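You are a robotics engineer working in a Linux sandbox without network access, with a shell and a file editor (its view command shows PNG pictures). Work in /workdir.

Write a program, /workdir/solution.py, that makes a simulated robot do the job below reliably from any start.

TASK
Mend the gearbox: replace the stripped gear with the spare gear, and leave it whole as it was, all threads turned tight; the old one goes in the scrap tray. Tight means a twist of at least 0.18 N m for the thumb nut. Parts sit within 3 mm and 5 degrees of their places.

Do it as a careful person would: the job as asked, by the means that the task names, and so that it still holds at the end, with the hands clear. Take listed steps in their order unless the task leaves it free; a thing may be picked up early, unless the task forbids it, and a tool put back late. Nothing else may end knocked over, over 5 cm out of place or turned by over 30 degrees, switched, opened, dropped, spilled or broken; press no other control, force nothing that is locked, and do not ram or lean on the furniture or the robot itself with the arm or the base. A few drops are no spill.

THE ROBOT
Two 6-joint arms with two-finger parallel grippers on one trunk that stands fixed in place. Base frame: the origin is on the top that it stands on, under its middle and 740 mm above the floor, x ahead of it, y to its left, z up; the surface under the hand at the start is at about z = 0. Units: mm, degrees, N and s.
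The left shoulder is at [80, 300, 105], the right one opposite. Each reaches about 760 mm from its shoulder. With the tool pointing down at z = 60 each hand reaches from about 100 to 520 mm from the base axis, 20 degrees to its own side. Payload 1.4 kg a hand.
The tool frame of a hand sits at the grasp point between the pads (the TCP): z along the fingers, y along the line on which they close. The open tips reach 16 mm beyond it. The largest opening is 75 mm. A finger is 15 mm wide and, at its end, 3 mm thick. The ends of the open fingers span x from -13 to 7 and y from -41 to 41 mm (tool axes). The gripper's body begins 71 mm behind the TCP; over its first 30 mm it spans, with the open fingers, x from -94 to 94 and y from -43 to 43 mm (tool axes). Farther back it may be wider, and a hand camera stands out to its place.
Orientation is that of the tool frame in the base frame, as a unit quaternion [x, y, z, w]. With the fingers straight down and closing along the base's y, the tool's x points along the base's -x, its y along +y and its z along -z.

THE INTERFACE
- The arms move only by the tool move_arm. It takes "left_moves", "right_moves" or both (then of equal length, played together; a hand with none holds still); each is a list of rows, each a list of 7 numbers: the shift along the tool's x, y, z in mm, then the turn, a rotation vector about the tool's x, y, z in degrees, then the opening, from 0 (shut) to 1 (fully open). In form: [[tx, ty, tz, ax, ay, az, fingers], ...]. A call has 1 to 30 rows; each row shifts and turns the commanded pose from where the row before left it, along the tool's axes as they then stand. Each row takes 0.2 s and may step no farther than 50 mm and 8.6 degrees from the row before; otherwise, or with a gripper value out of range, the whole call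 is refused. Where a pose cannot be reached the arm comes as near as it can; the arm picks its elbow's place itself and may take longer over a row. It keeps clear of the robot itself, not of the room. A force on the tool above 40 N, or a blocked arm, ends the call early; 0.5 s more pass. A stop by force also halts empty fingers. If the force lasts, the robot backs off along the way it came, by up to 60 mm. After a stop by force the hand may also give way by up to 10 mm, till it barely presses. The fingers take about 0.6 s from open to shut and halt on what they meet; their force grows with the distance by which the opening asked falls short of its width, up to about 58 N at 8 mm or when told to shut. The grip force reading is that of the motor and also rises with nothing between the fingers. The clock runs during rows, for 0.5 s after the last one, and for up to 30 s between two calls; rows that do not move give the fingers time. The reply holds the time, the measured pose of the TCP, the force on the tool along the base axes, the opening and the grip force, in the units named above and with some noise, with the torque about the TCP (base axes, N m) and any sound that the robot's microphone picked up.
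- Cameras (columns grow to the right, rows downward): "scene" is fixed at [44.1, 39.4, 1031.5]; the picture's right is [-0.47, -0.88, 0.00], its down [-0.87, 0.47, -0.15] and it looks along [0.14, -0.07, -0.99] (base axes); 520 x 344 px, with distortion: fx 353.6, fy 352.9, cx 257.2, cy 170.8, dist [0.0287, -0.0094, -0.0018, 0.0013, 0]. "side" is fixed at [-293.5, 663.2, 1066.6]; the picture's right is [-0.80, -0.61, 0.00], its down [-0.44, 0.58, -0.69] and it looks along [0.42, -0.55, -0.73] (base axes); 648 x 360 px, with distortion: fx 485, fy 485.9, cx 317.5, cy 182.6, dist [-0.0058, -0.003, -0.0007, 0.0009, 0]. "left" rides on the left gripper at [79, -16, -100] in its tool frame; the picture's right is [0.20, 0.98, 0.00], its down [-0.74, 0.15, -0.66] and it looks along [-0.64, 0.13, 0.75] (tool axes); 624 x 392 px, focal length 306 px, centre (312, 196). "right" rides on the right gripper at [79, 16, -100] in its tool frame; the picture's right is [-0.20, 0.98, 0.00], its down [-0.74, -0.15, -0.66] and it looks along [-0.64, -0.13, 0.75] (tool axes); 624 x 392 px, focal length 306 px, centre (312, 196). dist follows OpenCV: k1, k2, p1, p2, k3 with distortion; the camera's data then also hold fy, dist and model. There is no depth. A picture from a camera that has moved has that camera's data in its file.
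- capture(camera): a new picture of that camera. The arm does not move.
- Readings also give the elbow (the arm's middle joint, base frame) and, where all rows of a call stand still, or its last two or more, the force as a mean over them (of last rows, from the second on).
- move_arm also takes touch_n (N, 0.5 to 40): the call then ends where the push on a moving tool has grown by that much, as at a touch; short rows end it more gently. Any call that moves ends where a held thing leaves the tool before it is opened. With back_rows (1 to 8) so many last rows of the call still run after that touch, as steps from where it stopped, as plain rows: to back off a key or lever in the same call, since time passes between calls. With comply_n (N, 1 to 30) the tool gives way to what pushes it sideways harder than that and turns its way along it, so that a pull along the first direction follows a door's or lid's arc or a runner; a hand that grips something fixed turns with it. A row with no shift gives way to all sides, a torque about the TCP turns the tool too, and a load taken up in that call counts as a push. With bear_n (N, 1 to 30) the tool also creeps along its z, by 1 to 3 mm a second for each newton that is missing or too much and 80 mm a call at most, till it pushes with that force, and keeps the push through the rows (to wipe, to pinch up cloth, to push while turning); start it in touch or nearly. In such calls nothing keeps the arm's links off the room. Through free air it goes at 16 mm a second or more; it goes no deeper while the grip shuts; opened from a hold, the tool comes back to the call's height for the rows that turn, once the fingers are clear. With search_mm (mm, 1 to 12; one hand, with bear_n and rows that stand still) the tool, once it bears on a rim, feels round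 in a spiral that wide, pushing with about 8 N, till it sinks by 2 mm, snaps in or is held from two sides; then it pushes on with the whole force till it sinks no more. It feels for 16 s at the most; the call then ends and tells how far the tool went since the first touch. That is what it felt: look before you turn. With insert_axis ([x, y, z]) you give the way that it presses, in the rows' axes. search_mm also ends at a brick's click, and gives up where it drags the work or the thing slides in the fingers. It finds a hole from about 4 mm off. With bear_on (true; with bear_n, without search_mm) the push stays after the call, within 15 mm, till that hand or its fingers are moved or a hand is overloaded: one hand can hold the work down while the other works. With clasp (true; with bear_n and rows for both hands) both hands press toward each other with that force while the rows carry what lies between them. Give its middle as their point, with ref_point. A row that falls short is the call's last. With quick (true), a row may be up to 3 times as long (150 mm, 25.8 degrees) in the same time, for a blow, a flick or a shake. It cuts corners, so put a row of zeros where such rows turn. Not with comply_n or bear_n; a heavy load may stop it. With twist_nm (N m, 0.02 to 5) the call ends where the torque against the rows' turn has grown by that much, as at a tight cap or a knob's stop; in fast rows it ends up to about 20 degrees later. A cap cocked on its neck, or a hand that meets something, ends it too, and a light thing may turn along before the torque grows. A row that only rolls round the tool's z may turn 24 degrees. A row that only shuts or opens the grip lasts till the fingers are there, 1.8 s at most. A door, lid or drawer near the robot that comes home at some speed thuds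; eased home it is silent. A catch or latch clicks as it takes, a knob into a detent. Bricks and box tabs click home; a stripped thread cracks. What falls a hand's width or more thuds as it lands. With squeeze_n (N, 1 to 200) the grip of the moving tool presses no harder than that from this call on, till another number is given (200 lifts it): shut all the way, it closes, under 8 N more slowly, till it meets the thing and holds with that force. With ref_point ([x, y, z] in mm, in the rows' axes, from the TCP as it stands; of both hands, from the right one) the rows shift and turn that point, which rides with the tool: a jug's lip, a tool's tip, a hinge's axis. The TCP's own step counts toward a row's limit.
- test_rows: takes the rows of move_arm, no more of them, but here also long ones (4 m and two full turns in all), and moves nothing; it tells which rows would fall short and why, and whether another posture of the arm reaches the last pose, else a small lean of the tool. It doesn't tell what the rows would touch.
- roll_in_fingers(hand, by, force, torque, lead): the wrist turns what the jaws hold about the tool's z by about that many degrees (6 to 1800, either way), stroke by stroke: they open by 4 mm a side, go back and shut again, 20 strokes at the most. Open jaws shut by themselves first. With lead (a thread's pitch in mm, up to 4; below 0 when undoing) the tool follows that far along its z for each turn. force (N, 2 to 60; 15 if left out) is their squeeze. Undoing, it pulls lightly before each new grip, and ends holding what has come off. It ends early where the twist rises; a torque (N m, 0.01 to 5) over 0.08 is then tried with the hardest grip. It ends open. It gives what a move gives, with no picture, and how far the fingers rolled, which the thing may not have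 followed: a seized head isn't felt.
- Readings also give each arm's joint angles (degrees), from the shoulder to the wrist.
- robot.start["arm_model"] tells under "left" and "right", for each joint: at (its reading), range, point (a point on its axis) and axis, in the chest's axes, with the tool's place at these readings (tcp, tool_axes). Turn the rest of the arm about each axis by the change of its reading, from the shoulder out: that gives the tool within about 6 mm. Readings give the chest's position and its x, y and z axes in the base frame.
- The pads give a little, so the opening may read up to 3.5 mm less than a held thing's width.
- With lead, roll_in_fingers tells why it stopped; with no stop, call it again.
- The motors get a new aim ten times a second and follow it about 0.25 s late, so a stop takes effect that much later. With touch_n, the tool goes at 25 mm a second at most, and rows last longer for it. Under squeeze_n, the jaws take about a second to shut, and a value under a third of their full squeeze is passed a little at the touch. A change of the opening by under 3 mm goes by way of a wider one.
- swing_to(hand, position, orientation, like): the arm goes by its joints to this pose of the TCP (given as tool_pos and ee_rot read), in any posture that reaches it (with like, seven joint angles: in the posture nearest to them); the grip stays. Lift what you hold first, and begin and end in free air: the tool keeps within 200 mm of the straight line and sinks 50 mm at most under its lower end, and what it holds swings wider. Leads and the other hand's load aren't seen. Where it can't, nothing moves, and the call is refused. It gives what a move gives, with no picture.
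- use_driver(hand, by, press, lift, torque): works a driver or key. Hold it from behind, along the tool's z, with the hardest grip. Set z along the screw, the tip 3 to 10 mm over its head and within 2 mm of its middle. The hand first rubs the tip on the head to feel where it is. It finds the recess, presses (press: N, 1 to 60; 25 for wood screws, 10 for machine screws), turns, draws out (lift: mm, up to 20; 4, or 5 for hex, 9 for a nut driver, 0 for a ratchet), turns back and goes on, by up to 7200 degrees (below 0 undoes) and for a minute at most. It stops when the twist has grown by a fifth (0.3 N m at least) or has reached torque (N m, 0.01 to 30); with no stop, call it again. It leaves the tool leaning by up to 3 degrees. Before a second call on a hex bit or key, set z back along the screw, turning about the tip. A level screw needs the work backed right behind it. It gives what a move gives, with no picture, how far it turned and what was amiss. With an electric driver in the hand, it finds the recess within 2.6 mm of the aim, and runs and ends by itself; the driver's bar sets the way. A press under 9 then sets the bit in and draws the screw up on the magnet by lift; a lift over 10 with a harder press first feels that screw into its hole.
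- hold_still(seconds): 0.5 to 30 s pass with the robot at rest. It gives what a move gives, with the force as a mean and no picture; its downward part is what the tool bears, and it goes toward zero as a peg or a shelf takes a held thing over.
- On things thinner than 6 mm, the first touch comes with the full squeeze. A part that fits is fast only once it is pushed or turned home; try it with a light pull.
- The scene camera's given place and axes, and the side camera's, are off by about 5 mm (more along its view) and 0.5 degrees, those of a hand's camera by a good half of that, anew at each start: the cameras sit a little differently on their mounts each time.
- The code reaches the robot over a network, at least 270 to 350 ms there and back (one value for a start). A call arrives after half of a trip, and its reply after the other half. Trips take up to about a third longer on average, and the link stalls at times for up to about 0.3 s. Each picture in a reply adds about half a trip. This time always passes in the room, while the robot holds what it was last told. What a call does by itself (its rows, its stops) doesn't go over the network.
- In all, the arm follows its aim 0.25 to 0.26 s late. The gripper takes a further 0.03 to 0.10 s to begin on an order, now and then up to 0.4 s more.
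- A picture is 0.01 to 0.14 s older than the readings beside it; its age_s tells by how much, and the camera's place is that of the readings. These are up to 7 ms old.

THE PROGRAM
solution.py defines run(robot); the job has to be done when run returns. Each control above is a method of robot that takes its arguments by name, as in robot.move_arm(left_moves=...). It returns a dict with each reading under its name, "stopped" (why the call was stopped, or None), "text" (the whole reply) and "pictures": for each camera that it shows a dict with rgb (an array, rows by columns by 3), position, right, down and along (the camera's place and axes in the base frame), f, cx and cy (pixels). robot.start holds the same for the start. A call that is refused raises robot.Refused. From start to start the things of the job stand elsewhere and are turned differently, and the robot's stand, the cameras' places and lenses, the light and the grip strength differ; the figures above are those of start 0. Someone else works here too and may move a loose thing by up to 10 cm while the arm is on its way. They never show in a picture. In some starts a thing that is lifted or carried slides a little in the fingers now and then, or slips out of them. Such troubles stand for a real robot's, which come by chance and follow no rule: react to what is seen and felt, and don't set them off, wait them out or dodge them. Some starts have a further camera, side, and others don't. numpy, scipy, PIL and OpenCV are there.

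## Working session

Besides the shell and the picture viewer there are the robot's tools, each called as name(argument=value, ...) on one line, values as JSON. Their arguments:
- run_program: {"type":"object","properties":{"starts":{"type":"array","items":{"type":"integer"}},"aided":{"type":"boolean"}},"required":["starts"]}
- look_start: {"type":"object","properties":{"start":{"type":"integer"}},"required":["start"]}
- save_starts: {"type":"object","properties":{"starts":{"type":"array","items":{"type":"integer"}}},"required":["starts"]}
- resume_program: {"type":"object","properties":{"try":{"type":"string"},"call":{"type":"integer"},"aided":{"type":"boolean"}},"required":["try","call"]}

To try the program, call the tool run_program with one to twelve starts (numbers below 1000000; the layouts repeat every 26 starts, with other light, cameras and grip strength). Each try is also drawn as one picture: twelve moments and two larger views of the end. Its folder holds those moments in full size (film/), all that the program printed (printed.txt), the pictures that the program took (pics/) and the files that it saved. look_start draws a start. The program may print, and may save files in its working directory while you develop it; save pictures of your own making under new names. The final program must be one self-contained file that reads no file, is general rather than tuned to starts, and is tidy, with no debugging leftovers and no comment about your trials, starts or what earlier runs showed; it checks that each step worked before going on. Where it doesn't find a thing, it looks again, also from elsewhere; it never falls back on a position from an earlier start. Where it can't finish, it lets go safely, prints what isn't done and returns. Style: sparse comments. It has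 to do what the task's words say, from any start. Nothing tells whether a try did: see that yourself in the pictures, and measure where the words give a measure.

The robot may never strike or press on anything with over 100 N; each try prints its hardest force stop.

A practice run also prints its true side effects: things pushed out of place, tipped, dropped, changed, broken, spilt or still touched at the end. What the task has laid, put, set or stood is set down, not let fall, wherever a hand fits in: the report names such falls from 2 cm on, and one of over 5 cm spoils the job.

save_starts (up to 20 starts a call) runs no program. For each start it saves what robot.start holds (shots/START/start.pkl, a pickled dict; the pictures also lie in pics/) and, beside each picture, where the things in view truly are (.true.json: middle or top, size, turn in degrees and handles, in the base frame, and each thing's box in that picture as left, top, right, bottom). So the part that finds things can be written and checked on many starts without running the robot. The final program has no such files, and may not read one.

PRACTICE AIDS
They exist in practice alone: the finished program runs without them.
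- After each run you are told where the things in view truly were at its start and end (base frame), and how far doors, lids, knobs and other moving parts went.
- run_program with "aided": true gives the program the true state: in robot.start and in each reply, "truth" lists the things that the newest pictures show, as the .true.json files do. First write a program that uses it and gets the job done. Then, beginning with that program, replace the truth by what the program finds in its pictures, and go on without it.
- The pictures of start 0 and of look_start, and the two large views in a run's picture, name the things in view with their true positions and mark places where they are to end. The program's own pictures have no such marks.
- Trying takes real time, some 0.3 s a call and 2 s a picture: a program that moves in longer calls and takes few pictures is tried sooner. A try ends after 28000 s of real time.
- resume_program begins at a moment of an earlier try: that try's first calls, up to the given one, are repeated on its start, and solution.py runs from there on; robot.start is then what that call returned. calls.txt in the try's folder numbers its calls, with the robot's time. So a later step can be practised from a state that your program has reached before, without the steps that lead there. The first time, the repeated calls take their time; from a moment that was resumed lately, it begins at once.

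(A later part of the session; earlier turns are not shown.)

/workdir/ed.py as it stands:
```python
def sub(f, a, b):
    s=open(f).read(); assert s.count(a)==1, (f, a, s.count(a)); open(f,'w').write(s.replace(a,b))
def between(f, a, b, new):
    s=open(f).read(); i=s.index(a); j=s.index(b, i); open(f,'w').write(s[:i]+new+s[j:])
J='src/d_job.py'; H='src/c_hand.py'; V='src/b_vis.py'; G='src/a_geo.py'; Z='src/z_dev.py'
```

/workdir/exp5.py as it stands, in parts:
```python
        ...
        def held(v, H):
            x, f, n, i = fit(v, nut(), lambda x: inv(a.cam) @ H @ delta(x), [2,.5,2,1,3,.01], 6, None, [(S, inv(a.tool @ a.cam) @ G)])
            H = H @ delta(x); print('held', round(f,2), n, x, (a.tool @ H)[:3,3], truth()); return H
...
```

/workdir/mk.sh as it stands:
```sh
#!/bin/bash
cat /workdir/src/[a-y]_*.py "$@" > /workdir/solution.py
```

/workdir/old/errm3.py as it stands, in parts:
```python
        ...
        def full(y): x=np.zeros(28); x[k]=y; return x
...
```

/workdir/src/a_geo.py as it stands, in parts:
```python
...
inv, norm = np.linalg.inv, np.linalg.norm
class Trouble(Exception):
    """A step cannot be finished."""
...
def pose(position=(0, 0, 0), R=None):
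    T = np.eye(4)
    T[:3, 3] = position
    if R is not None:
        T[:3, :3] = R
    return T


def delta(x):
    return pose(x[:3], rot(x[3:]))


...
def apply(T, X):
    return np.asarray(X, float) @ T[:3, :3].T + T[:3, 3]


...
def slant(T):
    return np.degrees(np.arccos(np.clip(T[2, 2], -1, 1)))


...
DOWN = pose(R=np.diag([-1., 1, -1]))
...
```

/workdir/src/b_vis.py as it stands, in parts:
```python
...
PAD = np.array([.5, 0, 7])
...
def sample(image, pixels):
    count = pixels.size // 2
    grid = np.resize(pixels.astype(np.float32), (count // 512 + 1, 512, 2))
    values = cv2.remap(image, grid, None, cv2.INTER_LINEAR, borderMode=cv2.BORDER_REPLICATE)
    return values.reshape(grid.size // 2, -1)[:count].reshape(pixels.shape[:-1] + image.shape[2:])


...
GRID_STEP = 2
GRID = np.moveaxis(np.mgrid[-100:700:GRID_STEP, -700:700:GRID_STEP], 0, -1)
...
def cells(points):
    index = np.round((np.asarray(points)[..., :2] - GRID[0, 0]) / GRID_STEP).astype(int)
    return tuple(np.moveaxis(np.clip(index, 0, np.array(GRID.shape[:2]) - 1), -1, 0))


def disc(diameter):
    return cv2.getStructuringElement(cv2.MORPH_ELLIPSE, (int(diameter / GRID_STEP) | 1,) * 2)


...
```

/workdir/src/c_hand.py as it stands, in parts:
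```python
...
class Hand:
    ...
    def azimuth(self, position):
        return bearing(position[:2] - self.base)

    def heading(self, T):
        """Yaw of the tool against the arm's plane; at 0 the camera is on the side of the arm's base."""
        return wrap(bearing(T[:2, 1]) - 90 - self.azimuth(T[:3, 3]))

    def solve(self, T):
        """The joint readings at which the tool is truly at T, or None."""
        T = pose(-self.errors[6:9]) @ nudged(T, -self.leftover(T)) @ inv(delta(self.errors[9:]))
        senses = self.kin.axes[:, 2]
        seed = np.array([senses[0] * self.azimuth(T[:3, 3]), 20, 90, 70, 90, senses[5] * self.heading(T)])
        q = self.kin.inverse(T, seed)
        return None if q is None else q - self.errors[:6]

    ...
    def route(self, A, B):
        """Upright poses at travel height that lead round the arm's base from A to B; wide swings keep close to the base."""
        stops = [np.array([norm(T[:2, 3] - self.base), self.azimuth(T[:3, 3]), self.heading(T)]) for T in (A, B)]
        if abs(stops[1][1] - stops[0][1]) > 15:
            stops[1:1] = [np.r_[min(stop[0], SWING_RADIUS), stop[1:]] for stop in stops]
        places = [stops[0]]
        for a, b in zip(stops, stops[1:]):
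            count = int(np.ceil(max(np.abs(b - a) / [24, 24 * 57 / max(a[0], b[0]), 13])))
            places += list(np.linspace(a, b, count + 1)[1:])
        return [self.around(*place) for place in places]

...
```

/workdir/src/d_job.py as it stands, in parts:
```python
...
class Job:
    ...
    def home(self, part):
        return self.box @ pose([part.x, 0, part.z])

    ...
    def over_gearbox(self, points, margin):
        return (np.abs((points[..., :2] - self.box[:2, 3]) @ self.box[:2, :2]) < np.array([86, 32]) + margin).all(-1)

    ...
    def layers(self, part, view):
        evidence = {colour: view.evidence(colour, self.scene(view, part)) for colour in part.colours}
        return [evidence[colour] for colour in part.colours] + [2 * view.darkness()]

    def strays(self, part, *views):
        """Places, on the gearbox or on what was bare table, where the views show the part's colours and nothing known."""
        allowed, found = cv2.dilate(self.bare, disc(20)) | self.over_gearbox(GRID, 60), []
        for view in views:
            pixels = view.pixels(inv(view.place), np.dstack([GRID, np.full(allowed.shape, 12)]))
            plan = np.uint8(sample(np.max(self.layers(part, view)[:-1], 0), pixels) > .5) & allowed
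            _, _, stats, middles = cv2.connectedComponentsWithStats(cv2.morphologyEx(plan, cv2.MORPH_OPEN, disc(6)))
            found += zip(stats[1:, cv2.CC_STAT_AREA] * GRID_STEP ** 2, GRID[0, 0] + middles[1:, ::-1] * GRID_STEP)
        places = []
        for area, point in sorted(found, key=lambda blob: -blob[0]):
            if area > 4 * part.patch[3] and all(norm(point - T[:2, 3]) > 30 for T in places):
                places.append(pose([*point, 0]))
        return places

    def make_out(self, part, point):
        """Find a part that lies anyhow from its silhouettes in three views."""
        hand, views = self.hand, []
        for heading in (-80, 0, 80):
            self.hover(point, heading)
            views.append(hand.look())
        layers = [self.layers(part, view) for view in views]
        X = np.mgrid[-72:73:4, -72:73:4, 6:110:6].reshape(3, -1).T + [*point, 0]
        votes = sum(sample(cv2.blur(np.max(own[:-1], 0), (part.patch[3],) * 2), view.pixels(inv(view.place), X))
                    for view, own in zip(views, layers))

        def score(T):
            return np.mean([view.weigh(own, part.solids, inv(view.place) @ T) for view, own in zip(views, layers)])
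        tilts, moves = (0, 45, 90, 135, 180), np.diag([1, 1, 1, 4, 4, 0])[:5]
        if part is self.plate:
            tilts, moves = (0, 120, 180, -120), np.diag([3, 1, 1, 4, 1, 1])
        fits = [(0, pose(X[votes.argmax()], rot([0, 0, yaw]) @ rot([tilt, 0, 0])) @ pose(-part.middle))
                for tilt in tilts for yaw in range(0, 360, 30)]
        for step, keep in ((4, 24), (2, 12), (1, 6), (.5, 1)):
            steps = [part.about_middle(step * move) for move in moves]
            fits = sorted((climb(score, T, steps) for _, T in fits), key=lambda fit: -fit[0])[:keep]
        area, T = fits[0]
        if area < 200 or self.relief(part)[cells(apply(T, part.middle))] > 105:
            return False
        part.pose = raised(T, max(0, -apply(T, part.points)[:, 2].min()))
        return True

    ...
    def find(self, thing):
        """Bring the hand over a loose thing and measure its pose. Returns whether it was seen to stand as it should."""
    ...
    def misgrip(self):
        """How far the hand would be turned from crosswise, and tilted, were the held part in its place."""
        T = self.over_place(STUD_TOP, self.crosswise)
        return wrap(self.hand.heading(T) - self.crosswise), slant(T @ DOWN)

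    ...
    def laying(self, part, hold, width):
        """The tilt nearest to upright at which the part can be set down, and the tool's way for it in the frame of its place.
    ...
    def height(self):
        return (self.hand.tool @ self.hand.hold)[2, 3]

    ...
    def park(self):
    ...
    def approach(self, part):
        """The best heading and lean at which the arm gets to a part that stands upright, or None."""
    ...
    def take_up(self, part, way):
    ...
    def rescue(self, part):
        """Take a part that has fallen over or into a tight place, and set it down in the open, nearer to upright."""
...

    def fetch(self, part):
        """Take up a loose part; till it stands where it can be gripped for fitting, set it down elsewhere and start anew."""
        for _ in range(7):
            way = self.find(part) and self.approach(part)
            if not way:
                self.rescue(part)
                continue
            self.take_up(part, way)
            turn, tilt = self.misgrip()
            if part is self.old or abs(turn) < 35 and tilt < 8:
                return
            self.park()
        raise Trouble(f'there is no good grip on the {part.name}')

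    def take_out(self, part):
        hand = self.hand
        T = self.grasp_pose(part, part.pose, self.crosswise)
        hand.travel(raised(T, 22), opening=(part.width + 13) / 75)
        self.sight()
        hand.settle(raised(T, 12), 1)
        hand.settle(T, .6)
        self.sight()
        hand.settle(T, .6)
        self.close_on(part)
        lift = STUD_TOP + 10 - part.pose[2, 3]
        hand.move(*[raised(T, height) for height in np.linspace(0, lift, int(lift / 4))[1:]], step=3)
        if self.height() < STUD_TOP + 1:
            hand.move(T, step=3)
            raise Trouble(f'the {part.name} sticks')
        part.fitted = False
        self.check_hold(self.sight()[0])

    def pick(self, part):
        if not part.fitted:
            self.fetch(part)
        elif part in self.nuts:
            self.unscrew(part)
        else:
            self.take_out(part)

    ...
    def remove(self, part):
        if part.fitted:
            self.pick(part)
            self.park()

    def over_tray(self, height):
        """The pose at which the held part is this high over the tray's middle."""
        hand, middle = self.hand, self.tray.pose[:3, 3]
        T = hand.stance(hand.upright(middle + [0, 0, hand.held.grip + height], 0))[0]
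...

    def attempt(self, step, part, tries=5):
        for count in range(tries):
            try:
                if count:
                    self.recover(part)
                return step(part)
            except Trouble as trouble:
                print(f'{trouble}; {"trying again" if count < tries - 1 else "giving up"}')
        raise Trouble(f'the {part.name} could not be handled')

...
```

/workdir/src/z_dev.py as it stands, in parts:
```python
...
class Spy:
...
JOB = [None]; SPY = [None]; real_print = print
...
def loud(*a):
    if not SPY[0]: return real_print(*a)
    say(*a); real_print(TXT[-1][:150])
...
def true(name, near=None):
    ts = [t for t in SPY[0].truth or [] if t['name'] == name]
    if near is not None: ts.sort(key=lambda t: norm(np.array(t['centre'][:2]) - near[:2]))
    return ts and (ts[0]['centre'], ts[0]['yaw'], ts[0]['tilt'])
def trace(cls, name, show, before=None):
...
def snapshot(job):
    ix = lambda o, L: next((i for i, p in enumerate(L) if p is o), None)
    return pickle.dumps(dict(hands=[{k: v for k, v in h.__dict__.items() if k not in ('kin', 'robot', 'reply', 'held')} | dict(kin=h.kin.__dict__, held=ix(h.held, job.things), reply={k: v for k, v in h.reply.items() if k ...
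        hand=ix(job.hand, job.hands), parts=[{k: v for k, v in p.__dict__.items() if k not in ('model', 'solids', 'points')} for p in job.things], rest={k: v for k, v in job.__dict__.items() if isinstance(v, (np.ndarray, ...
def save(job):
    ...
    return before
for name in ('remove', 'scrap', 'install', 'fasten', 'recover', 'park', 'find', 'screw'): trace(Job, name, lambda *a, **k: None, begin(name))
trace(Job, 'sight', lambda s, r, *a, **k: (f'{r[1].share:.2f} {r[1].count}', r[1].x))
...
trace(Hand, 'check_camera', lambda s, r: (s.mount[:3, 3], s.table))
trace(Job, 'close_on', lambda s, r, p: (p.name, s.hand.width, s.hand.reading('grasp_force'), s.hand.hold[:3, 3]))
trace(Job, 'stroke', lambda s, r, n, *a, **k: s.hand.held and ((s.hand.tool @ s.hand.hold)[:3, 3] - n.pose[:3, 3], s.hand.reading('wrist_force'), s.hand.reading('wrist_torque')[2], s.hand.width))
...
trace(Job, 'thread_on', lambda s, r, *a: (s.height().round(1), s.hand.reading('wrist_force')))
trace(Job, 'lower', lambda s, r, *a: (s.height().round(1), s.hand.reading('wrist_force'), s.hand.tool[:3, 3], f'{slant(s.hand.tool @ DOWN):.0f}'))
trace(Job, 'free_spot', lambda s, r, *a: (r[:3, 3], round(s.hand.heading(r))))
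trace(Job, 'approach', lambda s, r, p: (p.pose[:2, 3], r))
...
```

```bash
cd /workdir; cat > e10.py <<'EOF'
from ed import *
between(J, '    def strays(self', '    def make_out(self', '''    def strays(self, part, *views):
        """Places, on the gearbox or on what was bare table, where the views show the part's colours and nothing known."""
        allowed, places = self.bare | self.over_gearbox(GRID, 60), []
        length, width = part.patch[2:]
        for view in views:
            pixels = view.pixels(inv(view.place), np.dstack([GRID, np.full(allowed.shape, 12)]))
            plan = np.uint8(sample(np.max(self.layers(part, view)[:-1], 0), pixels) > .5)
            count, labels = cv2.connectedComponents(cv2.morphologyEx(plan, cv2.MORPH_OPEN, disc(6)))
            for blob in (GRID[labels == label] for label in range(1, count)):
                point = blob.mean(0)
                sized = 4 * width < len(blob) * GRID_STEP ** 2 < 4 * length * width and np.ptp(blob, axis=0).max() < 2.5 * length
                if sized and allowed[cells(blob)].mean() > .5 and all(norm(point - T[:2, 3]) > 30 for T in places):
                    places.append(pose([*point, 0]))
        return sorted(places, key=lambda T: norm(T[:2, 3] - (self.box if part.pose is None else part.pose)[:2, 3]))

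''')
sub(H, '''self.azimuth(T[:3, 3]), self.heading(T)]) for T in (A, B)]''', '''self.azimuth(T[:3, 3]), np.clip(self.heading(T), -112, 112)])
                 for T in (A, B)]''')
EOF
python3 e10.py; python3 t26.py
```

```text
 0 thumb nut [250.0, -5.0, 12.0] 87 strays [[[261.0, -7.0]], [[261.0, -7.0]], [], [[263.0, -6.0]]]
  made out True [261.48  -6.98  12.92] 84 1.6s
  grasp w 25 lean 14 cam 0.1 heading 62 q [ 69.57  21.14 106.01  44.96 101.27 -45.42] pad [0.   0.   9.55] -> tilt 46 lean 44 n 1 0.5s
  spot [  76. -108.] [ 51.33  16.75 134.97  53.24  52.71  49.95] [(57, 13), (57, 0), (57, 0), (57, 0), (57, 0), (57, 0), (57, 0), (57, 0), (57, 0), (57, 0), (57, 0), (57, 0), (57, 0), (57, 0), (57, 14), (57, 29), (56, 44), (50, 44)] 0.6s

 2 thumb nut [201.0, -101.0, 7.0] 180 strays [[[205.0, -91.0]], [[205.0, -91.0]], [[190.0, -100.0]], [[206.0, -97.0]]]
  made out True [206.02 -96.99  12.  ] 174 1.3s
  grasp w 25 lean 40 cam 0.6 heading -101 q [ 91.94  42.21  87.76  49.75 130.11 -76.24] pad [0.   0.   9.55] -> tilt 96 lean 44 n 1 1.1s
  spot [268.  52.] [ 66.65  25.01 103.49  64.64 131.7  113.41] [(51, 40), (53, 26), (56, 13), (56, 0), (56, 0), (56, 0), (56, 0), (56, 0), (56, 0), (56, 0), (56, 0), (56, 0), (56, 0), (56, 0), (56, 0), (56, 0), (56, 0), (56, 0), (56, 0), (56, 0), (57, 0), (57, 0), (57, 14), (57, 29), (57, 44), (52, 44)] 0.6s

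 3 thumb nut [365.0, 256.0, 10.0] 166 strays [[], [[362.0, 249.0]], [[362.0, 256.0]], [[364.0, 251.0]]]
  made out True [365.6  251.15   9.58] 162 1.4s
  grasp w 14 lean 37 cam 0.6 heading 131 q [-15.32   1.9  143.26  19.4   59.69 111.06] pad [ 0.8   1.65 -2.96] -> tilt 113 lean 47 n 1 0.6s
  spot [348. 276.] [ -13.17   21.9   109.18   70.69   48.14 -114.24] [(84, 36), (84, 24), (84, 12), (76, 0), (76, 0), (64, 0), (64, 0), (64, 0), (64, 0), (64, 0), (64, 0), (64, 0), (64, 0), (64, 0), (64, 0), (64, 0), (64, 0), (64, 0), (64, 0), (64, 0), (64, 15), (64, 31), (63, 47), (55, 47)] 0.6s

 4 spare gear [338.0, -184.0, 27.0] 112 strays [[], [[354.0, -193.0], [249.0, -473.0]], [[358.0, -201.0], [309.0, -565.0], [416.0, -695.0]], [[348.0, -195.0]]]
  made out True [ 345.12 -185.35   28.08] 101 2.2s
  grasp w 46 lean 22 cam 0.4 heading -28 q [13.54 31.4  91.44 70.81 77.6  18.39] pad [ 0.  0. 13.] -> tilt 33 lean 47 n 1 0.8s
  spot [ 428. -284.] [ -11.44   27.3    99.06   63.59   44.8  -108.47] [(68, 21), (68, 0), (68, 0), (68, 0), (68, 0), (68, 0), (68, 0), (68, 0), (68, 0), (68, 0), (68, 0), (68, 0), (68, 15), (67, 31), (64, 47), (56, 47)] 0.6s

 6 thumb nut [417.0, 176.0, 12.0] 87 strays [[], [[413.0, 185.0]], [[163.0, -6.0], [420.0, 169.0]], [[414.0, 181.0], [382.0, -141.0]]]
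  made out True [412.23 184.45  19.48] 90 1.7s
  grasp w 25 lean 10 cam 0.2 heading 63 q [10.61 33.79 84.37 63.86 82.51 56.75] pad [-0.   -0.    9.55] -> tilt 56 lean 44 n 1 0.6s
  spot [252. 292.] [-35.06  16.38 134.21  54.03  55.89  44.35] [(58, 0), (58, 0), (58, 0), (58, 0), (58, 0), (58, 0), (58, 0), (58, 0), (58, 0), (58, 14), (57, 29), (57, 44), (51, 44)] 0.6s

 7 thumb nut [446.0, 267.0, 12.0] 87 strays [[[450.0, 263.0]], [[449.0, 260.0]], [[445.0, 261.0]], [[450.0, 259.0], [416.0, -103.0]]]
  made out True [450.08 260.82  12.52] 90 1.6s
  grasp w 25 lean 15 cam -0.0 heading 15 q [-2.58 37.54 80.07 61.62 75.31  4.87] pad [0.   2.   9.55] -> tilt 46 lean 44 n 1 0.6s
  spot [268. 372.] [  0.01   5.78 129.24  64.08 131.12 113.01] [(59, 14), (59, 0), (59, 0), (59, 0), (59, 0), (59, 0), (59, 0), (59, 0), (59, 0), (59, 0), (59, 14), (59, 29), (58, 44), (52, 44)] 0.6s

 9 spare gear [383.0, -67.0, 14.0] 180 strays [[[213.0, -111.0], [173.0, -114.0], [643.0, -579.0], [491.0, -697.0]], [[390.0, -62.0], [128.0, -185.0], [66.0, -163.0], [643.0, -580.0]], [[395.0, -77.0]], [[388.0, -65.0], [267.0, -681.0]]]
  made out True [385.54 -60.77  15.52] 3 1.5s
  grasp w 46 lean 7 cam 0.1 heading -81 q [27.3  37.36 79.86 66.72 85.26 69.91] pad [-0.  0. 13.] -> tilt 0 lean 10 n 1 0.9s
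  spot [364. -92.] [28.43 42.41 72.85 75.08 87.1  27.44] [(59, 0), (59, 0), (59, 0), (59, 0), (59, 0), (53, 10)] 0.6s

 10 bearing plate [280.0, -87.0, 87.0] 0 strays [[[141.0, 39.0], [269.0, -493.0]], [[141.0, 39.0], [268.0, -493.0]], [[320.0, -228.0], [254.0, -493.0], [-15.0, -410.0], [-14.0, -448.0], [-28.0, -582.0]], [[323.0, -93.0], [320.0, -213.0], [268.0, -486.0]]]
  made out True [282.83 -82.41  83.94] 4 3.4s
  grasp w 28 lean 10 cam 0.2 heading -128 q [ 23.76  -1.51 116.3   67.24  82.26 111.85] pad [52.65 -0.    1.9 ] -> tilt 3 lean 7 n 1 1.2s
  spot [ 124. -108.] [ 76.93  16.43 113.29  58.72  93.35 -14.75] [(132, 9), (132, 0), (132, 0), (111, 0), (105, 0), (100, 0), (74, 0), (68, 0), (68, 0), (68, 0), (68, 0), (68, 0), (49, 7)] 0.7s

 11 thumb nut [343.0, 231.0, 12.0] 87 strays [[[185.0, 32.0], [353.0, 239.0]], [[185.0, 32.0], [354.0, 239.0]], [[175.0, 27.0]], [[353.0, 240.0], [337.0, -123.0]]]
  made out True [353.69 241.57  12.59] 91 1.7s
  grasp w 25 lean 21 cam 0.4 heading 58 q [-0.86 29.61 99.25 67.32 76.43 41.47] pad [-0.    0.    9.55] -> tilt 27 lean 43 n 1 0.4s
  spot [316. 260.] [  -6.     10.69  123.28   61.73   50.23 -113.23] [(58, 20), (58, 0), (58, 0), (58, 0), (58, 0), (58, 0), (58, 0), (58, 0), (58, 0), (58, 0), (58, 0), (58, 0), (58, 0), (58, 0), (58, 14), (57, 28), (56, 43), (51, 43)] 0.6s

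 12 spare gear [198.0, 221.0, 16.0] 13 strays [[[231.0, 125.0], [209.0, 231.0], [286.0, 280.0]], [[211.0, 231.0], [143.0, 505.0], [168.0, 582.0], [140.0, 606.0]], [[687.0, -108.0], [209.0, 561.0], [166.0, 574.0]], [[209.0, 229.0]]]
  made out True [208.41 230.39  15.27] 14 1.8s
  grasp w 17 lean 6 cam 0.1 heading -25 q [ 35.15  -4.78 132.21  59.65  93.58 -18.  ] pad [-0.38  0.62 25.41] -> tilt 0 lean 20 n 1 0.8s
  spot [140. 132.] [ 72.55  16.4  115.14  69.57  95.12 -12.39] [(72, 0), (72, 0), (72, 0), (72, 0), (72, 0), (72, 0), (72, 0), (72, 19), (65, 19)] 0.6s

 13 bearing plate [253.0, 148.0, 7.0] 180 strays [[[228.0, 127.0], [186.0, 32.0], [354.0, 239.0]], [[253.0, 149.0], [186.0, 32.0], [354.0, 239.0]], [[216.0, 126.0], [175.0, 27.0], [623.0, -184.0]], [[243.0, 141.0], [183.0, 33.0]]]
  made out True [261.74 155.41  11.85] 176 2.6s
  grasp w 28 lean 38 cam 0.5 heading -99 q [ 87.86   1.73 143.42  33.66 129.6  -61.59] pad [81.1  -0.32 -3.09] -> tilt 70 lean 80 n 11 0.4s
  spot [316. 260.] [ 45.95 -10.21 131.73  61.39 172.01  89.23] [(136, 38), (166, 25), (192, 12), (192, 3), (192, 0), (128, 0), (128, 0), (128, 0), (128, 0), (128, 0), (128, 0), (128, 0), (128, 0), (128, 0), (128, 0), (155, 0), (177, 13), (190, 26), (196, 40), (196, 53), (196, 66), (193, 80), (179, 80)] 0.8s
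```

```bash
cd /workdir; cat > e11.py <<'EOF'
from ed import *
between(J, '    def fetch(self', '    def take_out(self', '''    def set_right(self, part):
        """See that a loose part stands on the table where the fingers get at it. Returns the approach."""
        for _ in range(7):
            way = self.find(part) and part.pose[2, 3] < 20 and self.approach(part)
            if way:
                return way
            self.rescue(part)
        raise Trouble(f'the {part.name} could not be set upright')

    def fetch(self, part):
        """Take up a loose part; if the grip is of no use for fitting it, set it down elsewhere and take it anew."""
        for _ in range(3):
            self.take_up(part, self.set_right(part))
            turn, tilt = self.misgrip()
            if part is self.old or abs(turn) < 35 and tilt < 8:
                return
            self.park()
        raise Trouble(f'there is no good grip on the {part.name}')

''')
sub(J, '''            self.pick(part)
            self.park()

    def over_tray''', '''            self.pick(part)
            self.park()
        else:
            self.set_right(part)

    def over_tray''')
sub(J, 'def attempt(self, step, part, tries=5)', 'def attempt(self, step, part, tries=6)')
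sub(Z, "'recover', 'park', 'find', 'screw')", "'recover', 'park', 'find', 'screw', 'rescue')")
sub(Z, "if k not in ('model', 'solids', 'points')}", "if k not in ('model', 'solids', 'points', 'middle', 'colours')}")
sub(Z, "trace(Job, 'close_on', lambda s, r, p: (", "trace(Job, 'close_on', lambda s, r, p, *a: (")
sub(Z, "trace(Job, 'free_spot', lambda s, r, *a: (r[:3, 3], round(s.hand.heading(r))))", """trace(Job, 'free_spot', lambda s, r, *a: (r[:3, 3], round(s.laying(s.hand.held, s.hand.hold, s.hand.span)[0])))
trace(Job, 'make_out', lambda s, r, p, point: (p.name, r, point, *([apply(p.pose, p.middle), round(slant(p.pose)), true(p.name, p.pose[:3, 3])] if r else [])))
trace(Job, 'track', lambda s, r, p, v: (r, apply(p.pose, p.middle), true(p.name, p.pose[:3, 3])))
trace(Job, 'inverted', lambda s, r, p, v: (p.name, true(p.name, p.pose[:3, 3])) if r else None)
trace(Job, 'in_tray', lambda s, r: (r,))
trace(Job, 'any_grasp', lambda s, r, p: (f'w {r[2]:.0f} lean {slant(p.pose @ r[0] @ DOWN):.0f} cam {(p.pose @ r[0])[2, 0]:.1f} heading {s.hand.heading(p.pose @ r[0]):.0f}', apply(inv(r[1]), PAD), s.hand.solve(p.pose @ r[0])))""")
sub(Z, "trace(Job, 'lower', lambda s, r, *a: (s.height().round(1),", "trace(Job, 'lower', lambda s, r, *a: (apply(s.hand.tool @ s.hand.hold, s.hand.held.points)[:, 2].min().round(1),")
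EOF
python3 e11.py; cat > src/zz_drop.py <<'EOF'


import random
DROP = dict(left=None, high=True, count={})
LIMIT = {'thumb nut': 4, 'spare gear': 2, 'bearing plate': 2, 'stripped gear': 1}
_getattr = Spy.__getattr__
def __getattr__(s, name):
    call = _getattr(s, name)
    if name != 'move_arm': return call
    def move(**kw):
        job = JOB[0]; h = job.hand; key = h and h.side + '_moves'
        if h and not h.held: DROP['left'] = None
        if not (h and DROP['left'] is not None and key in kw and h.held and not h.held.fitted and kw[key][-1][6] == 0): return call(**kw)
        rows, T = [list(r) for r in kw[key]], h.command
        for k, row in enumerate(rows):
            T = T @ delta(row[:6]); X = (h.tool @ inv(h.read) @ T @ h.hold)[:3, 3]
            if (X[2] > 50) == DROP['high']: DROP['left'] -= 1
            if DROP['left'] < 0: break
        else: return call(**kw)
        DROP['left'] = None; name = h.held.name; k = max(k - 1, 0); DROP['count'][name] = DROP['count'].get(name, 0) + 1
        rows = (rows + [[0] * 7] * 6)[:min(k + 6, 30)]; rows = [list(r) for r in rows]
        for row in rows[k:k + 2]: row[6] = (h.width + 4) / 75
        r = call(**{**kw, key: rows}); r = dict(s.hold_still(seconds=2)); s.capture(camera='scene')
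        others = [t.pose[:3, 3] if not t.fitted else job.home(t)[:3, 3] for t in job.things if t.name == name and t is not h.held and t.pose is not None]
        ts = [t for t in s.truth if t['name'] == name and all(norm(t['centre'][:2] - o[:2]) > 16 for o in others)]
        loud('DROP', name, apply(inv(job.box), X).round().astype(int), '->', *([apply(inv(job.box), ts[0]['centre']).round().astype(int), ts[0]['tilt']] if ts else ['unseen']))
        r['stopped'] = 'the held thing left the tool'
        return r
    return move
Spy.__getattr__ = __getattr__
def arm(job, T):
    name = job.hand.held.name
    if DROP['count'].get(name, 0) < LIMIT[name] and 'rescue' not in [f.name for f in traceback.extract_stack()] and random.random() < .6:
        DROP.update(high=True, left=random.randint(0, 14))
trace(Job, 'carry', lambda *a: None, arm)
_run = run
def run(robot):
    random.seed(int(robot.start['pictures']['scene']['rgb'].sum()))
    _run(robot)
EOF
./mk.sh src/z_dev.py src/zz_drop.py; python3 -c "import solution"
```

```text
(no output)
```

run_program(starts=[0,1,2,3,4,5], aided=true)

```text
start 0: the program ran to its end; ended at 703 s after 459 calls; force stops 0; side effects: sd gear is still touched; picture: runs/028_start0/film.png
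truly, at the start (base frame, mm): output gear middle [280.0, -164.0, 66.0], turned -90.0 degrees; spare gear middle [268.0, -291.0, 14.0], turned 103.0 degrees; bearing plate middle [280.0, -137.0, 87.0], turned -90.0 degrees; thumb nut middle [280.0, -65.0, 92.0], turned -90.0 degrees; thumb nut middle [280.0, -209.0, 92.0], turned -90.0 degrees; stripped gear middle [280.0, -126.0, 66.0], turned -90.0 degrees; scrap top [145.0, 133.0, 4.0], turned -123.0 degrees; gearbox leaflet middle [520.0, -37.0, 133.0], turned -83.0 degrees; scrap tray middle [145.0, 133.0, 14.0], turned -123.0 degrees; box of circlips middle [650.0, -488.0, 37.0], turned -92.0 degrees; cross screwdriver middle [390.0, 699.0, 101.0], turned -90.0 degrees; box of motor brushes middle [658.0, -623.0, 37.0], turned -87.0 degrees
truly, at the end (base frame, mm): motor pinion middle [280.0, -93.0, 61.0], turned -90.0 degrees; output gear middle [280.0, -164.0, 66.0], turned -90.0 degrees; spare gear middle [434.0, -285.0, 37.0], turned 38.0 degrees; bearing plate middle [120.0, -115.0, 7.0], turned 137.0 degrees; thumb nut middle [242.0, 4.0, 7.0], turned -154.0 degrees; thumb nut middle [320.0, -239.0, 9.0], turned -92.0 degrees; stripped gear middle [144.0, 134.0, 18.0], turned -13.0 degrees; scrap top [145.0, 133.0, 4.0], turned -123.0 degrees; gearbox leaflet middle [520.0, -37.0, 133.0], turned -83.0 degrees; box of circlips middle [650.0, -488.0, 37.0], turned -92.0 degrees; scrap tray middle [145.0, 133.0, 14.0], turned -123.0 degrees; cross screwdriver middle [390.0, 699.0, 101.0], turned -90.0 degrees; box of motor brushes middle [658.0, -623.0, 37.0], turned -87.0 degrees; tool block middle [390.0, 740.0, 35.0], turned -90.0 degrees
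[160 322s]   !! ['heard: thud']
[162 324s] DROP thumb nut [117  42  80] -> [103  28   9] 29
[162 324s] the thumb nut slipped out of the fingers; trying again
[183 356s]   !! ['heard: thud']
[185 358s] DROP bearing plate [ -7 -73  73] -> [  1 -61  10] 15
[185 358s] the bearing plate slipped out of the fingers; trying again
[200 386s] the bearing plate lies where the fingers do not get at it; trying again
[215 424s] the bearing plate lies where the fingers do not get at it; trying again
[304 588s]   !! ['heard: thud']
[306 590s] DROP spare gear [ 5 -3 93] -> [151 144  14] 180
[306 590s] the spare gear slipped out of the fingers; trying again
[339 635s] no grip on the spare gear; trying again
[379 670s] there is no room on the table for the spare gear; trying again
[399 670s] there is no room on the table for the spare gear; trying again
[419 670s] there is no room on the table for the spare gear; trying again
[439 670s] there is no room on the table for the spare gear; giving up
[439 670s] Stopped: the spare gear could not be handled. Not done: fit the spare gear, put the bearing plate back, tighten a thumb nut, tighten a thum
[459 670s] The hand could not be withdrawn: there is no room on the table for the spare gear.
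[459 670s] end

start 1: the program ran to its end; ended at 852 s after 456 calls; force stops 0; side effects: none; picture: runs/028_start1/film.png
truly, at the start (base frame, mm): motor pinion middle [299.0, -115.0, 61.0], turned -45.0 degrees; output gear middle [349.0, -166.0, 66.0], turned -45.0 degrees; spare gear middle [352.0, -379.0, 14.0], turned -124.0 degrees; bearing plate middle [330.0, -146.0, 87.0], turned -45.0 degrees; thumb nut middle [279.0, -95.0, 92.0], turned -45.0 degrees; thumb nut middle [381.0, -197.0, 92.0], turned -45.0 degrees; stripped gear middle [323.0, -139.0, 66.0], turned -45.0 degrees; scrap top [161.0, -19.0, 4.0], turned -104.0 degrees; gearbox leaflet middle [485.0, 14.0, 133.0], turned -48.0 degrees; scrap tray middle [161.0, -19.0, 14.0], turned -104.0 degrees
truly, at the end (base frame, mm): motor pinion middle [299.0, -115.0, 61.0], turned -44.0 degrees; output gear middle [349.0, -166.0, 66.0], turned -45.0 degrees; spare gear middle [323.0, -139.0, 66.0], turned -24.0 degrees; bearing plate middle [292.0, -212.0, 10.0], turned -26.0 degrees; thumb nut middle [203.0, -158.0, 7.0], turned -48.0 degrees; thumb nut middle [434.0, -285.0, 7.0], turned 11.0 degrees; stripped gear middle [160.0, -16.0, 18.0], turned -22.0 degrees; scrap top [161.0, -19.0, 4.0], turned -104.0 degrees; scrap tray middle [161.0, -19.0, 14.0], turned -104.0 degrees
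[164 350s]   !! ['heard: thud']
[166 353s] DROP thumb nut [100  -5 105] -> [118  -7   7] 180
[166 353s] the thumb nut slipped out of the fingers; trying again
[179 377s] the thumb nut is no longer where it was seen; trying again
[234 478s] DROP bearing plate [-11 -49  93] -> [ 20 -73  10] 5
[234 478s] the bearing plate slipped out of the fingers; trying again
[305 589s]   !! ['heard: thud']
[307 592s] DROP spare gear [-10   0  94] -> [14 67 14] 0
[307 592s] the spare gear slipped out of the fingers; trying again
[390 706s] the bearing plate is no longer where it was seen; trying again
[404 734s] the bearing plate is no longer where it was seen; trying again
[418 763s] the bearing plate is no longer where it was seen; trying again
[429 788s] the bearing plate is no longer where it was seen; trying again
[443 817s] the bearing plate is no longer where it was seen; trying again
[454 842s] the bearing plate is no longer where it was seen; giving up
[454 842s] Stopped: the bearing plate could not be handled. Not done: put the bearing plate back, tighten a thumb nut, tighten a thumb nut.
[456 852s] end

start 2: the program ran to its end; ended at 786 s after 407 calls; force stops 0; side effects: none; picture: runs/028_start2/film.png
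truly, at the start (base frame, mm): motor pinion middle [380.0, 196.0, 61.0], turned -135.0 degrees; output gear middle [329.0, 146.0, 66.0], turned -135.0 degrees; spare gear middle [163.0, 73.0, 14.0], turned 96.0 degrees; bearing plate middle [349.0, 165.0, 87.0], turned -135.0 degrees; thumb nut middle [400.0, 216.0, 92.0], turned -135.0 degrees; thumb nut middle [298.0, 114.0, 92.0], turned -135.0 degrees; stripped gear middle [356.0, 172.0, 66.0], turned -135.0 degrees; scrap top [540.0, 256.0, 4.0], turned -117.0 degrees; box of circlips middle [362.0, -345.0, 37.0], turned -137.0 degrees; box of motor brushes middle [273.0, -446.0, 37.0], turned -132.0 degrees; scrap tray middle [540.0, 256.0, 14.0], turned -117.0 degrees; gearbox leaflet middle [552.0, -19.0, 133.0], turned -128.0 degrees
truly, at the end (base frame, mm): motor pinion middle [380.0, 196.0, 61.0], turned -135.0 degrees; output gear middle [329.0, 146.0, 66.0], turned -135.0 degrees; spare gear middle [360.0, 304.0, 14.0], turned 6.0 degrees; bearing plate middle [259.0, 260.0, 7.0], turned -134.0 degrees; thumb nut middle [427.0, 302.0, 7.0], turned 159.0 degrees; thumb nut middle [234.0, 56.0, 7.0], turned 131.0 degrees; stripped gear middle [536.0, 257.0, 18.0], turned 12.0 degrees; scrap top [540.0, 256.0, 4.0], turned -117.0 degrees; box of motor brushes middle [273.0, -446.0, 37.0], turned -132.0 degrees; box of circlips middle [362.0, -345.0, 37.0], turned -137.0 degrees
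[186 376s] DROP bearing plate [-10   1 105] -> [ 8  2 87] 0
[186 376s] the bearing plate slipped out of the fingers; trying again
[235 453s] DROP stripped gear [-89  74  52] -> [-89  82  14] 0
[235 453s] the stripped gear slipped out of the fingers; trying again
[299 555s] DROP spare gear [ 96 -54  52] -> [138 -11  17] 140
[299 555s] the spare gear slipped out of the fingers; trying again
[318 592s] the spare gear is no longer where it was seen; trying again
[337 633s] the spare gear is no longer where it was seen; trying again
[356 674s] the spare gear is no longer where it was seen; trying again
[375 715s] the spare gear is no longer where it was seen; trying again
[405 776s] the left arm does not reach [350. 307.  39.]; giving up
[405 776s] Stopped: the spare gear could not be handled. Not done: fit the spare gear, put the bearing plate back, tighten a thumb nut, tighten a thum
[407 786s] end

start 3: the program ran to its end; ended at 928 s after 537 calls; force stops 0; side effects: none; picture: runs/028_start3/film.png
truly, at the start (base frame, mm): motor pinion middle [380.0, 196.0, 61.0], turned -135.0 degrees; output gear middle [329.0, 146.0, 66.0], turned -135.0 degrees; spare gear middle [257.0, 362.0, 14.0], turned 164.0 degrees; bearing plate middle [349.0, 165.0, 87.0], turned -135.0 degrees; thumb nut middle [400.0, 216.0, 92.0], turned -135.0 degrees; thumb nut middle [298.0, 114.0, 92.0], turned -135.0 degrees; stripped gear middle [356.0, 172.0, 66.0], turned -135.0 degrees; scrap top [487.0, 332.0, 4.0], turned 121.0 degrees; scrap tray middle [487.0, 332.0, 14.0], turned 121.0 degrees; box of circlips middle [362.0, -345.0, 37.0], turned -137.0 degrees; box of motor brushes middle [273.0, -446.0, 37.0], turned -132.0 degrees; gearbox leaflet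 middle [621.0, 69.0, 133.0], turned -121.0 degrees
truly, at the end (base frame, mm): motor pinion middle [380.0, 196.0, 61.0], turned -135.0 degrees; output gear middle [330.0, 145.0, 66.0], turned -136.0 degrees; spare gear middle [356.0, 172.0, 66.0], turned -28.0 degrees; bearing plate middle [349.0, 165.0, 87.0], turned -135.0 degrees; thumb nut middle [400.0, 216.0, 91.0], turned 93.0 degrees; thumb nut middle [298.0, 114.0, 91.0], turned 102.0 degrees; stripped gear middle [488.0, 333.0, 18.0], turned -88.0 degrees; scrap top [487.0, 332.0, 4.0], turned 121.0 degrees; box of motor brushes middle [273.0, -446.0, 37.0], turned -132.0 degrees; box of circlips middle [362.0, -345.0, 37.0], turned -137.0 degrees; scrap tray middle [487.0, 332.0, 14.0], turned 121.0 degrees
[226 433s] DROP spare gear [-14 -59  98] -> [-15 -73  14] 0
[226 433s] the spare gear slipped out of the fingers; trying again
[333 577s] the thumb nut slipped out of the fingers; trying again
[537 928s] end

start 4: the program ran to its end; ended at 1636 s after 930 calls; force stops 1, the hardest at 44 N; side effects: none; picture: runs/028_start4/film.png
truly, at the start (base frame, mm): motor pinion middle [230.0, -93.0, 61.0], turned -90.0 degrees; output gear middle [230.0, -164.0, 66.0], turned -90.0 degrees; spare gear middle [311.0, -361.0, 14.0], turned -127.0 degrees; bearing plate middle [230.0, -137.0, 87.0], turned -90.0 degrees; thumb nut middle [230.0, -65.0, 92.0], turned -90.0 degrees; thumb nut middle [230.0, -209.0, 92.0], turned -90.0 degrees; stripped gear middle [230.0, -126.0, 66.0], turned -90.0 degrees; scrap top [103.0, 126.0, 4.0], turned -63.0 degrees; box of circlips middle [600.0, -488.0, 37.0], turned -92.0 degrees; gearbox leaflet middle [537.0, -24.0,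 133.0], turned -86.0 degrees; scrap tray middle [103.0, 126.0, 14.0], turned -63.0 degrees; box of motor brushes middle [608.0, -623.0, 37.0], turned -87.0 degrees; cross screwdriver middle [340.0, 699.0, 101.0], turned -90.0 degrees
truly, at the end (base frame, mm): motor pinion middle [230.0, -93.0, 61.0], turned -89.0 degrees; output gear middle [230.0, -164.0, 66.0], turned -90.0 degrees; spare gear middle [230.0, -126.0, 66.0], turned -93.0 degrees; bearing plate middle [230.0, -137.0, 87.0], turned -90.0 degrees; thumb nut middle [93.0, 325.0, 12.0], turned 143.0 degrees; thumb nut middle [230.0, -209.0, 91.0], turned 126.0 degrees; stripped gear middle [106.0, 126.0, 18.0], turned 112.0 degrees; scrap top [103.0, 126.0, 4.0], turned -63.0 degrees; scrap tray middle [103.0, 126.0, 14.0], turned -63.0 degrees; cross screwdriver middle [340.0, 699.0, 101.0], turned -90.0 degrees; tool block middle [340.0, 740.0, 35.0], turned -90.0 degrees; electric cross screwdriver middle [339.0, 782.0, 159.0], turned -90.0 degrees
[215 420s] DROP stripped gear [-12 -42  99] -> [ -23 -136   14] 180
[215 420s] the stripped gear slipped out of the fingers; trying again
[379 682s] DROP spare gear [61 74 55] -> [103  76  14] 0
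[379 682s] the spare gear slipped out of the fingers; trying again
[459 788s] DROP bearing plate [-18   0 109] -> [ 9 69 10] 5
[459 788s] the bearing plate slipped out of the fingers; trying again
[501 853s] DROP bearing plate [-11   1 105] -> [  1 -77   7] 0
[501 853s] the bearing plate slipped out of the fingers; trying again
[716 1178s]   !! ['heard: thud']
[718 1181s] DROP thumb nut [-93   3 107] -> [-148  -21    7] 180
[718 1181s] the thumb nut slipped out of the fingers; trying again
[738 1213s]   !! ['stopped in row 1 (right hand): the force on the tool passed its limit at 44 N (the readings are from after the stop); the commanded
[808 1328s] DROP thumb nut [-77   5 115] -> [-467 -141   12] 87
[808 1328s] the thumb nut slipped out of the fingers; trying again
[838 1400s] the thumb nut was not found; trying again
[868 1476s] the thumb nut was not found; trying again
[898 1551s] the thumb nut was not found; trying again
[928 1627s] the thumb nut was not found; giving up
[928 1627s] Stopped: the thumb nut could not be handled. Not done: tighten a thumb nut.
[930 1636s] end

start 5: the program ran to its end; ended at 1022 s after 598 calls; force stops 0; side effects: none; picture: runs/028_start5/film.png
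truly, at the start (base frame, mm): output gear middle [259.0, 75.0, 66.0], turned -135.0 degrees; spare gear middle [148.0, -54.0, 14.0], turned 60.0 degrees; bearing plate middle [278.0, 94.0, 87.0], turned -135.0 degrees; thumb nut middle [329.0, 145.0, 92.0], turned -135.0 degrees; thumb nut middle [227.0, 43.0, 92.0], turned -135.0 degrees; stripped gear middle [285.0, 102.0, 66.0], turned -135.0 degrees; scrap top [386.0, 307.0, 4.0], turned -165.0 degrees; scrap tray middle [386.0, 307.0, 14.0], turned -165.0 degrees; box of circlips middle [292.0, -415.0, 37.0], turned -137.0 degrees; gearbox leaflet middle [576.0, -18.0, 133.0], turned -147.0 degrees; box of motor brushes middle [202.0, -517.0, 37.0], turned -132.0 degrees
truly, at the end (base frame, mm): motor pinion middle [309.0, 125.0, 61.0], turned -140.0 degrees; output gear middle [259.0, 75.0, 66.0], turned -136.0 degrees; spare gear middle [286.0, 102.0, 66.0], turned 69.0 degrees; bearing plate middle [278.0, 94.0, 87.0], turned -135.0 degrees; thumb nut middle [329.0, 145.0, 91.0], turned 106.0 degrees; thumb nut middle [227.0, 43.0, 91.0], turned -146.0 degrees; stripped gear middle [387.0, 308.0, 18.0], turned -90.0 degrees; scrap top [386.0, 307.0, 4.0], turned -165.0 degrees; box of motor brushes middle [202.0, -517.0, 37.0], turned -132.0 degrees; box of circlips middle [292.0, -415.0, 37.0], turned -137.0 degrees; scrap tray middle [386.0, 307.0, 14.0], turned -165.0 degrees
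[162 337s]   !! ['heard: thud']
[164 340s] DROP thumb nut [ 87  -7 103] -> [132  -7   7] 0
[164 340s] the thumb nut slipped out of the fingers; trying again
[237 453s] the spare gear is no longer where it was seen; trying again
[321 563s] DROP bearing plate [-12   0 102] -> [ 5  9 87] 0
[321 563s] the bearing plate slipped out of the fingers; trying again
[511 854s] DROP thumb nut [-71   1 109] -> [-67   9  98] 0
[511 854s] the thumb nut slipped out of the fingers; trying again
[598 1022s] end
```

```bash
cd /workdir && ls && wc -l src/* && cat mk.sh && ls runs | tail -20
```

```text
base.py
calls.py
e1.py
e10.py
e11.py
e2.py
e3.py
e4.py
e5.py
e6.py
e7.py
e8.py
e9.py
ed.py
exp3.py
exp4.py
exp5.py
exp6.py
lay.py
lg.py
mk.sh
old
pics
proto.py
replay.py
runs
shots
solution.py
src
st7.py
start0
t1.py
t10.py
t11.py
t12.py
t13.py
t2.py
t20.py
t21.py
t22.py
t23.py
t24.py
t25.py
t26.py
t3.py
t4.py
t5.py
t6.py
t7.py
t8.py
t9.py
t_gear.py
t_h.py
v
vis.py
  155 src/a_geo.py
  435 src/b_vis.py
  222 src/c_hand.py
  872 src/d_job.py
   92 src/z_dev.py
   39 src/zz_drop.py
   17 src/zz_t.py
 1832 total
#!/bin/bash
cat /workdir/src/[a-y]_*.py "$@" > /workdir/solution.py
026_start402
026_start403
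026_start404
026_start405
027_start0
027_start1
027_start10
027_start2
027_start3
027_start4
027_start5
027_start6
027_start7
027_start9
028_start0
028_start1
028_start2
028_start3
028_start4
028_start5
```

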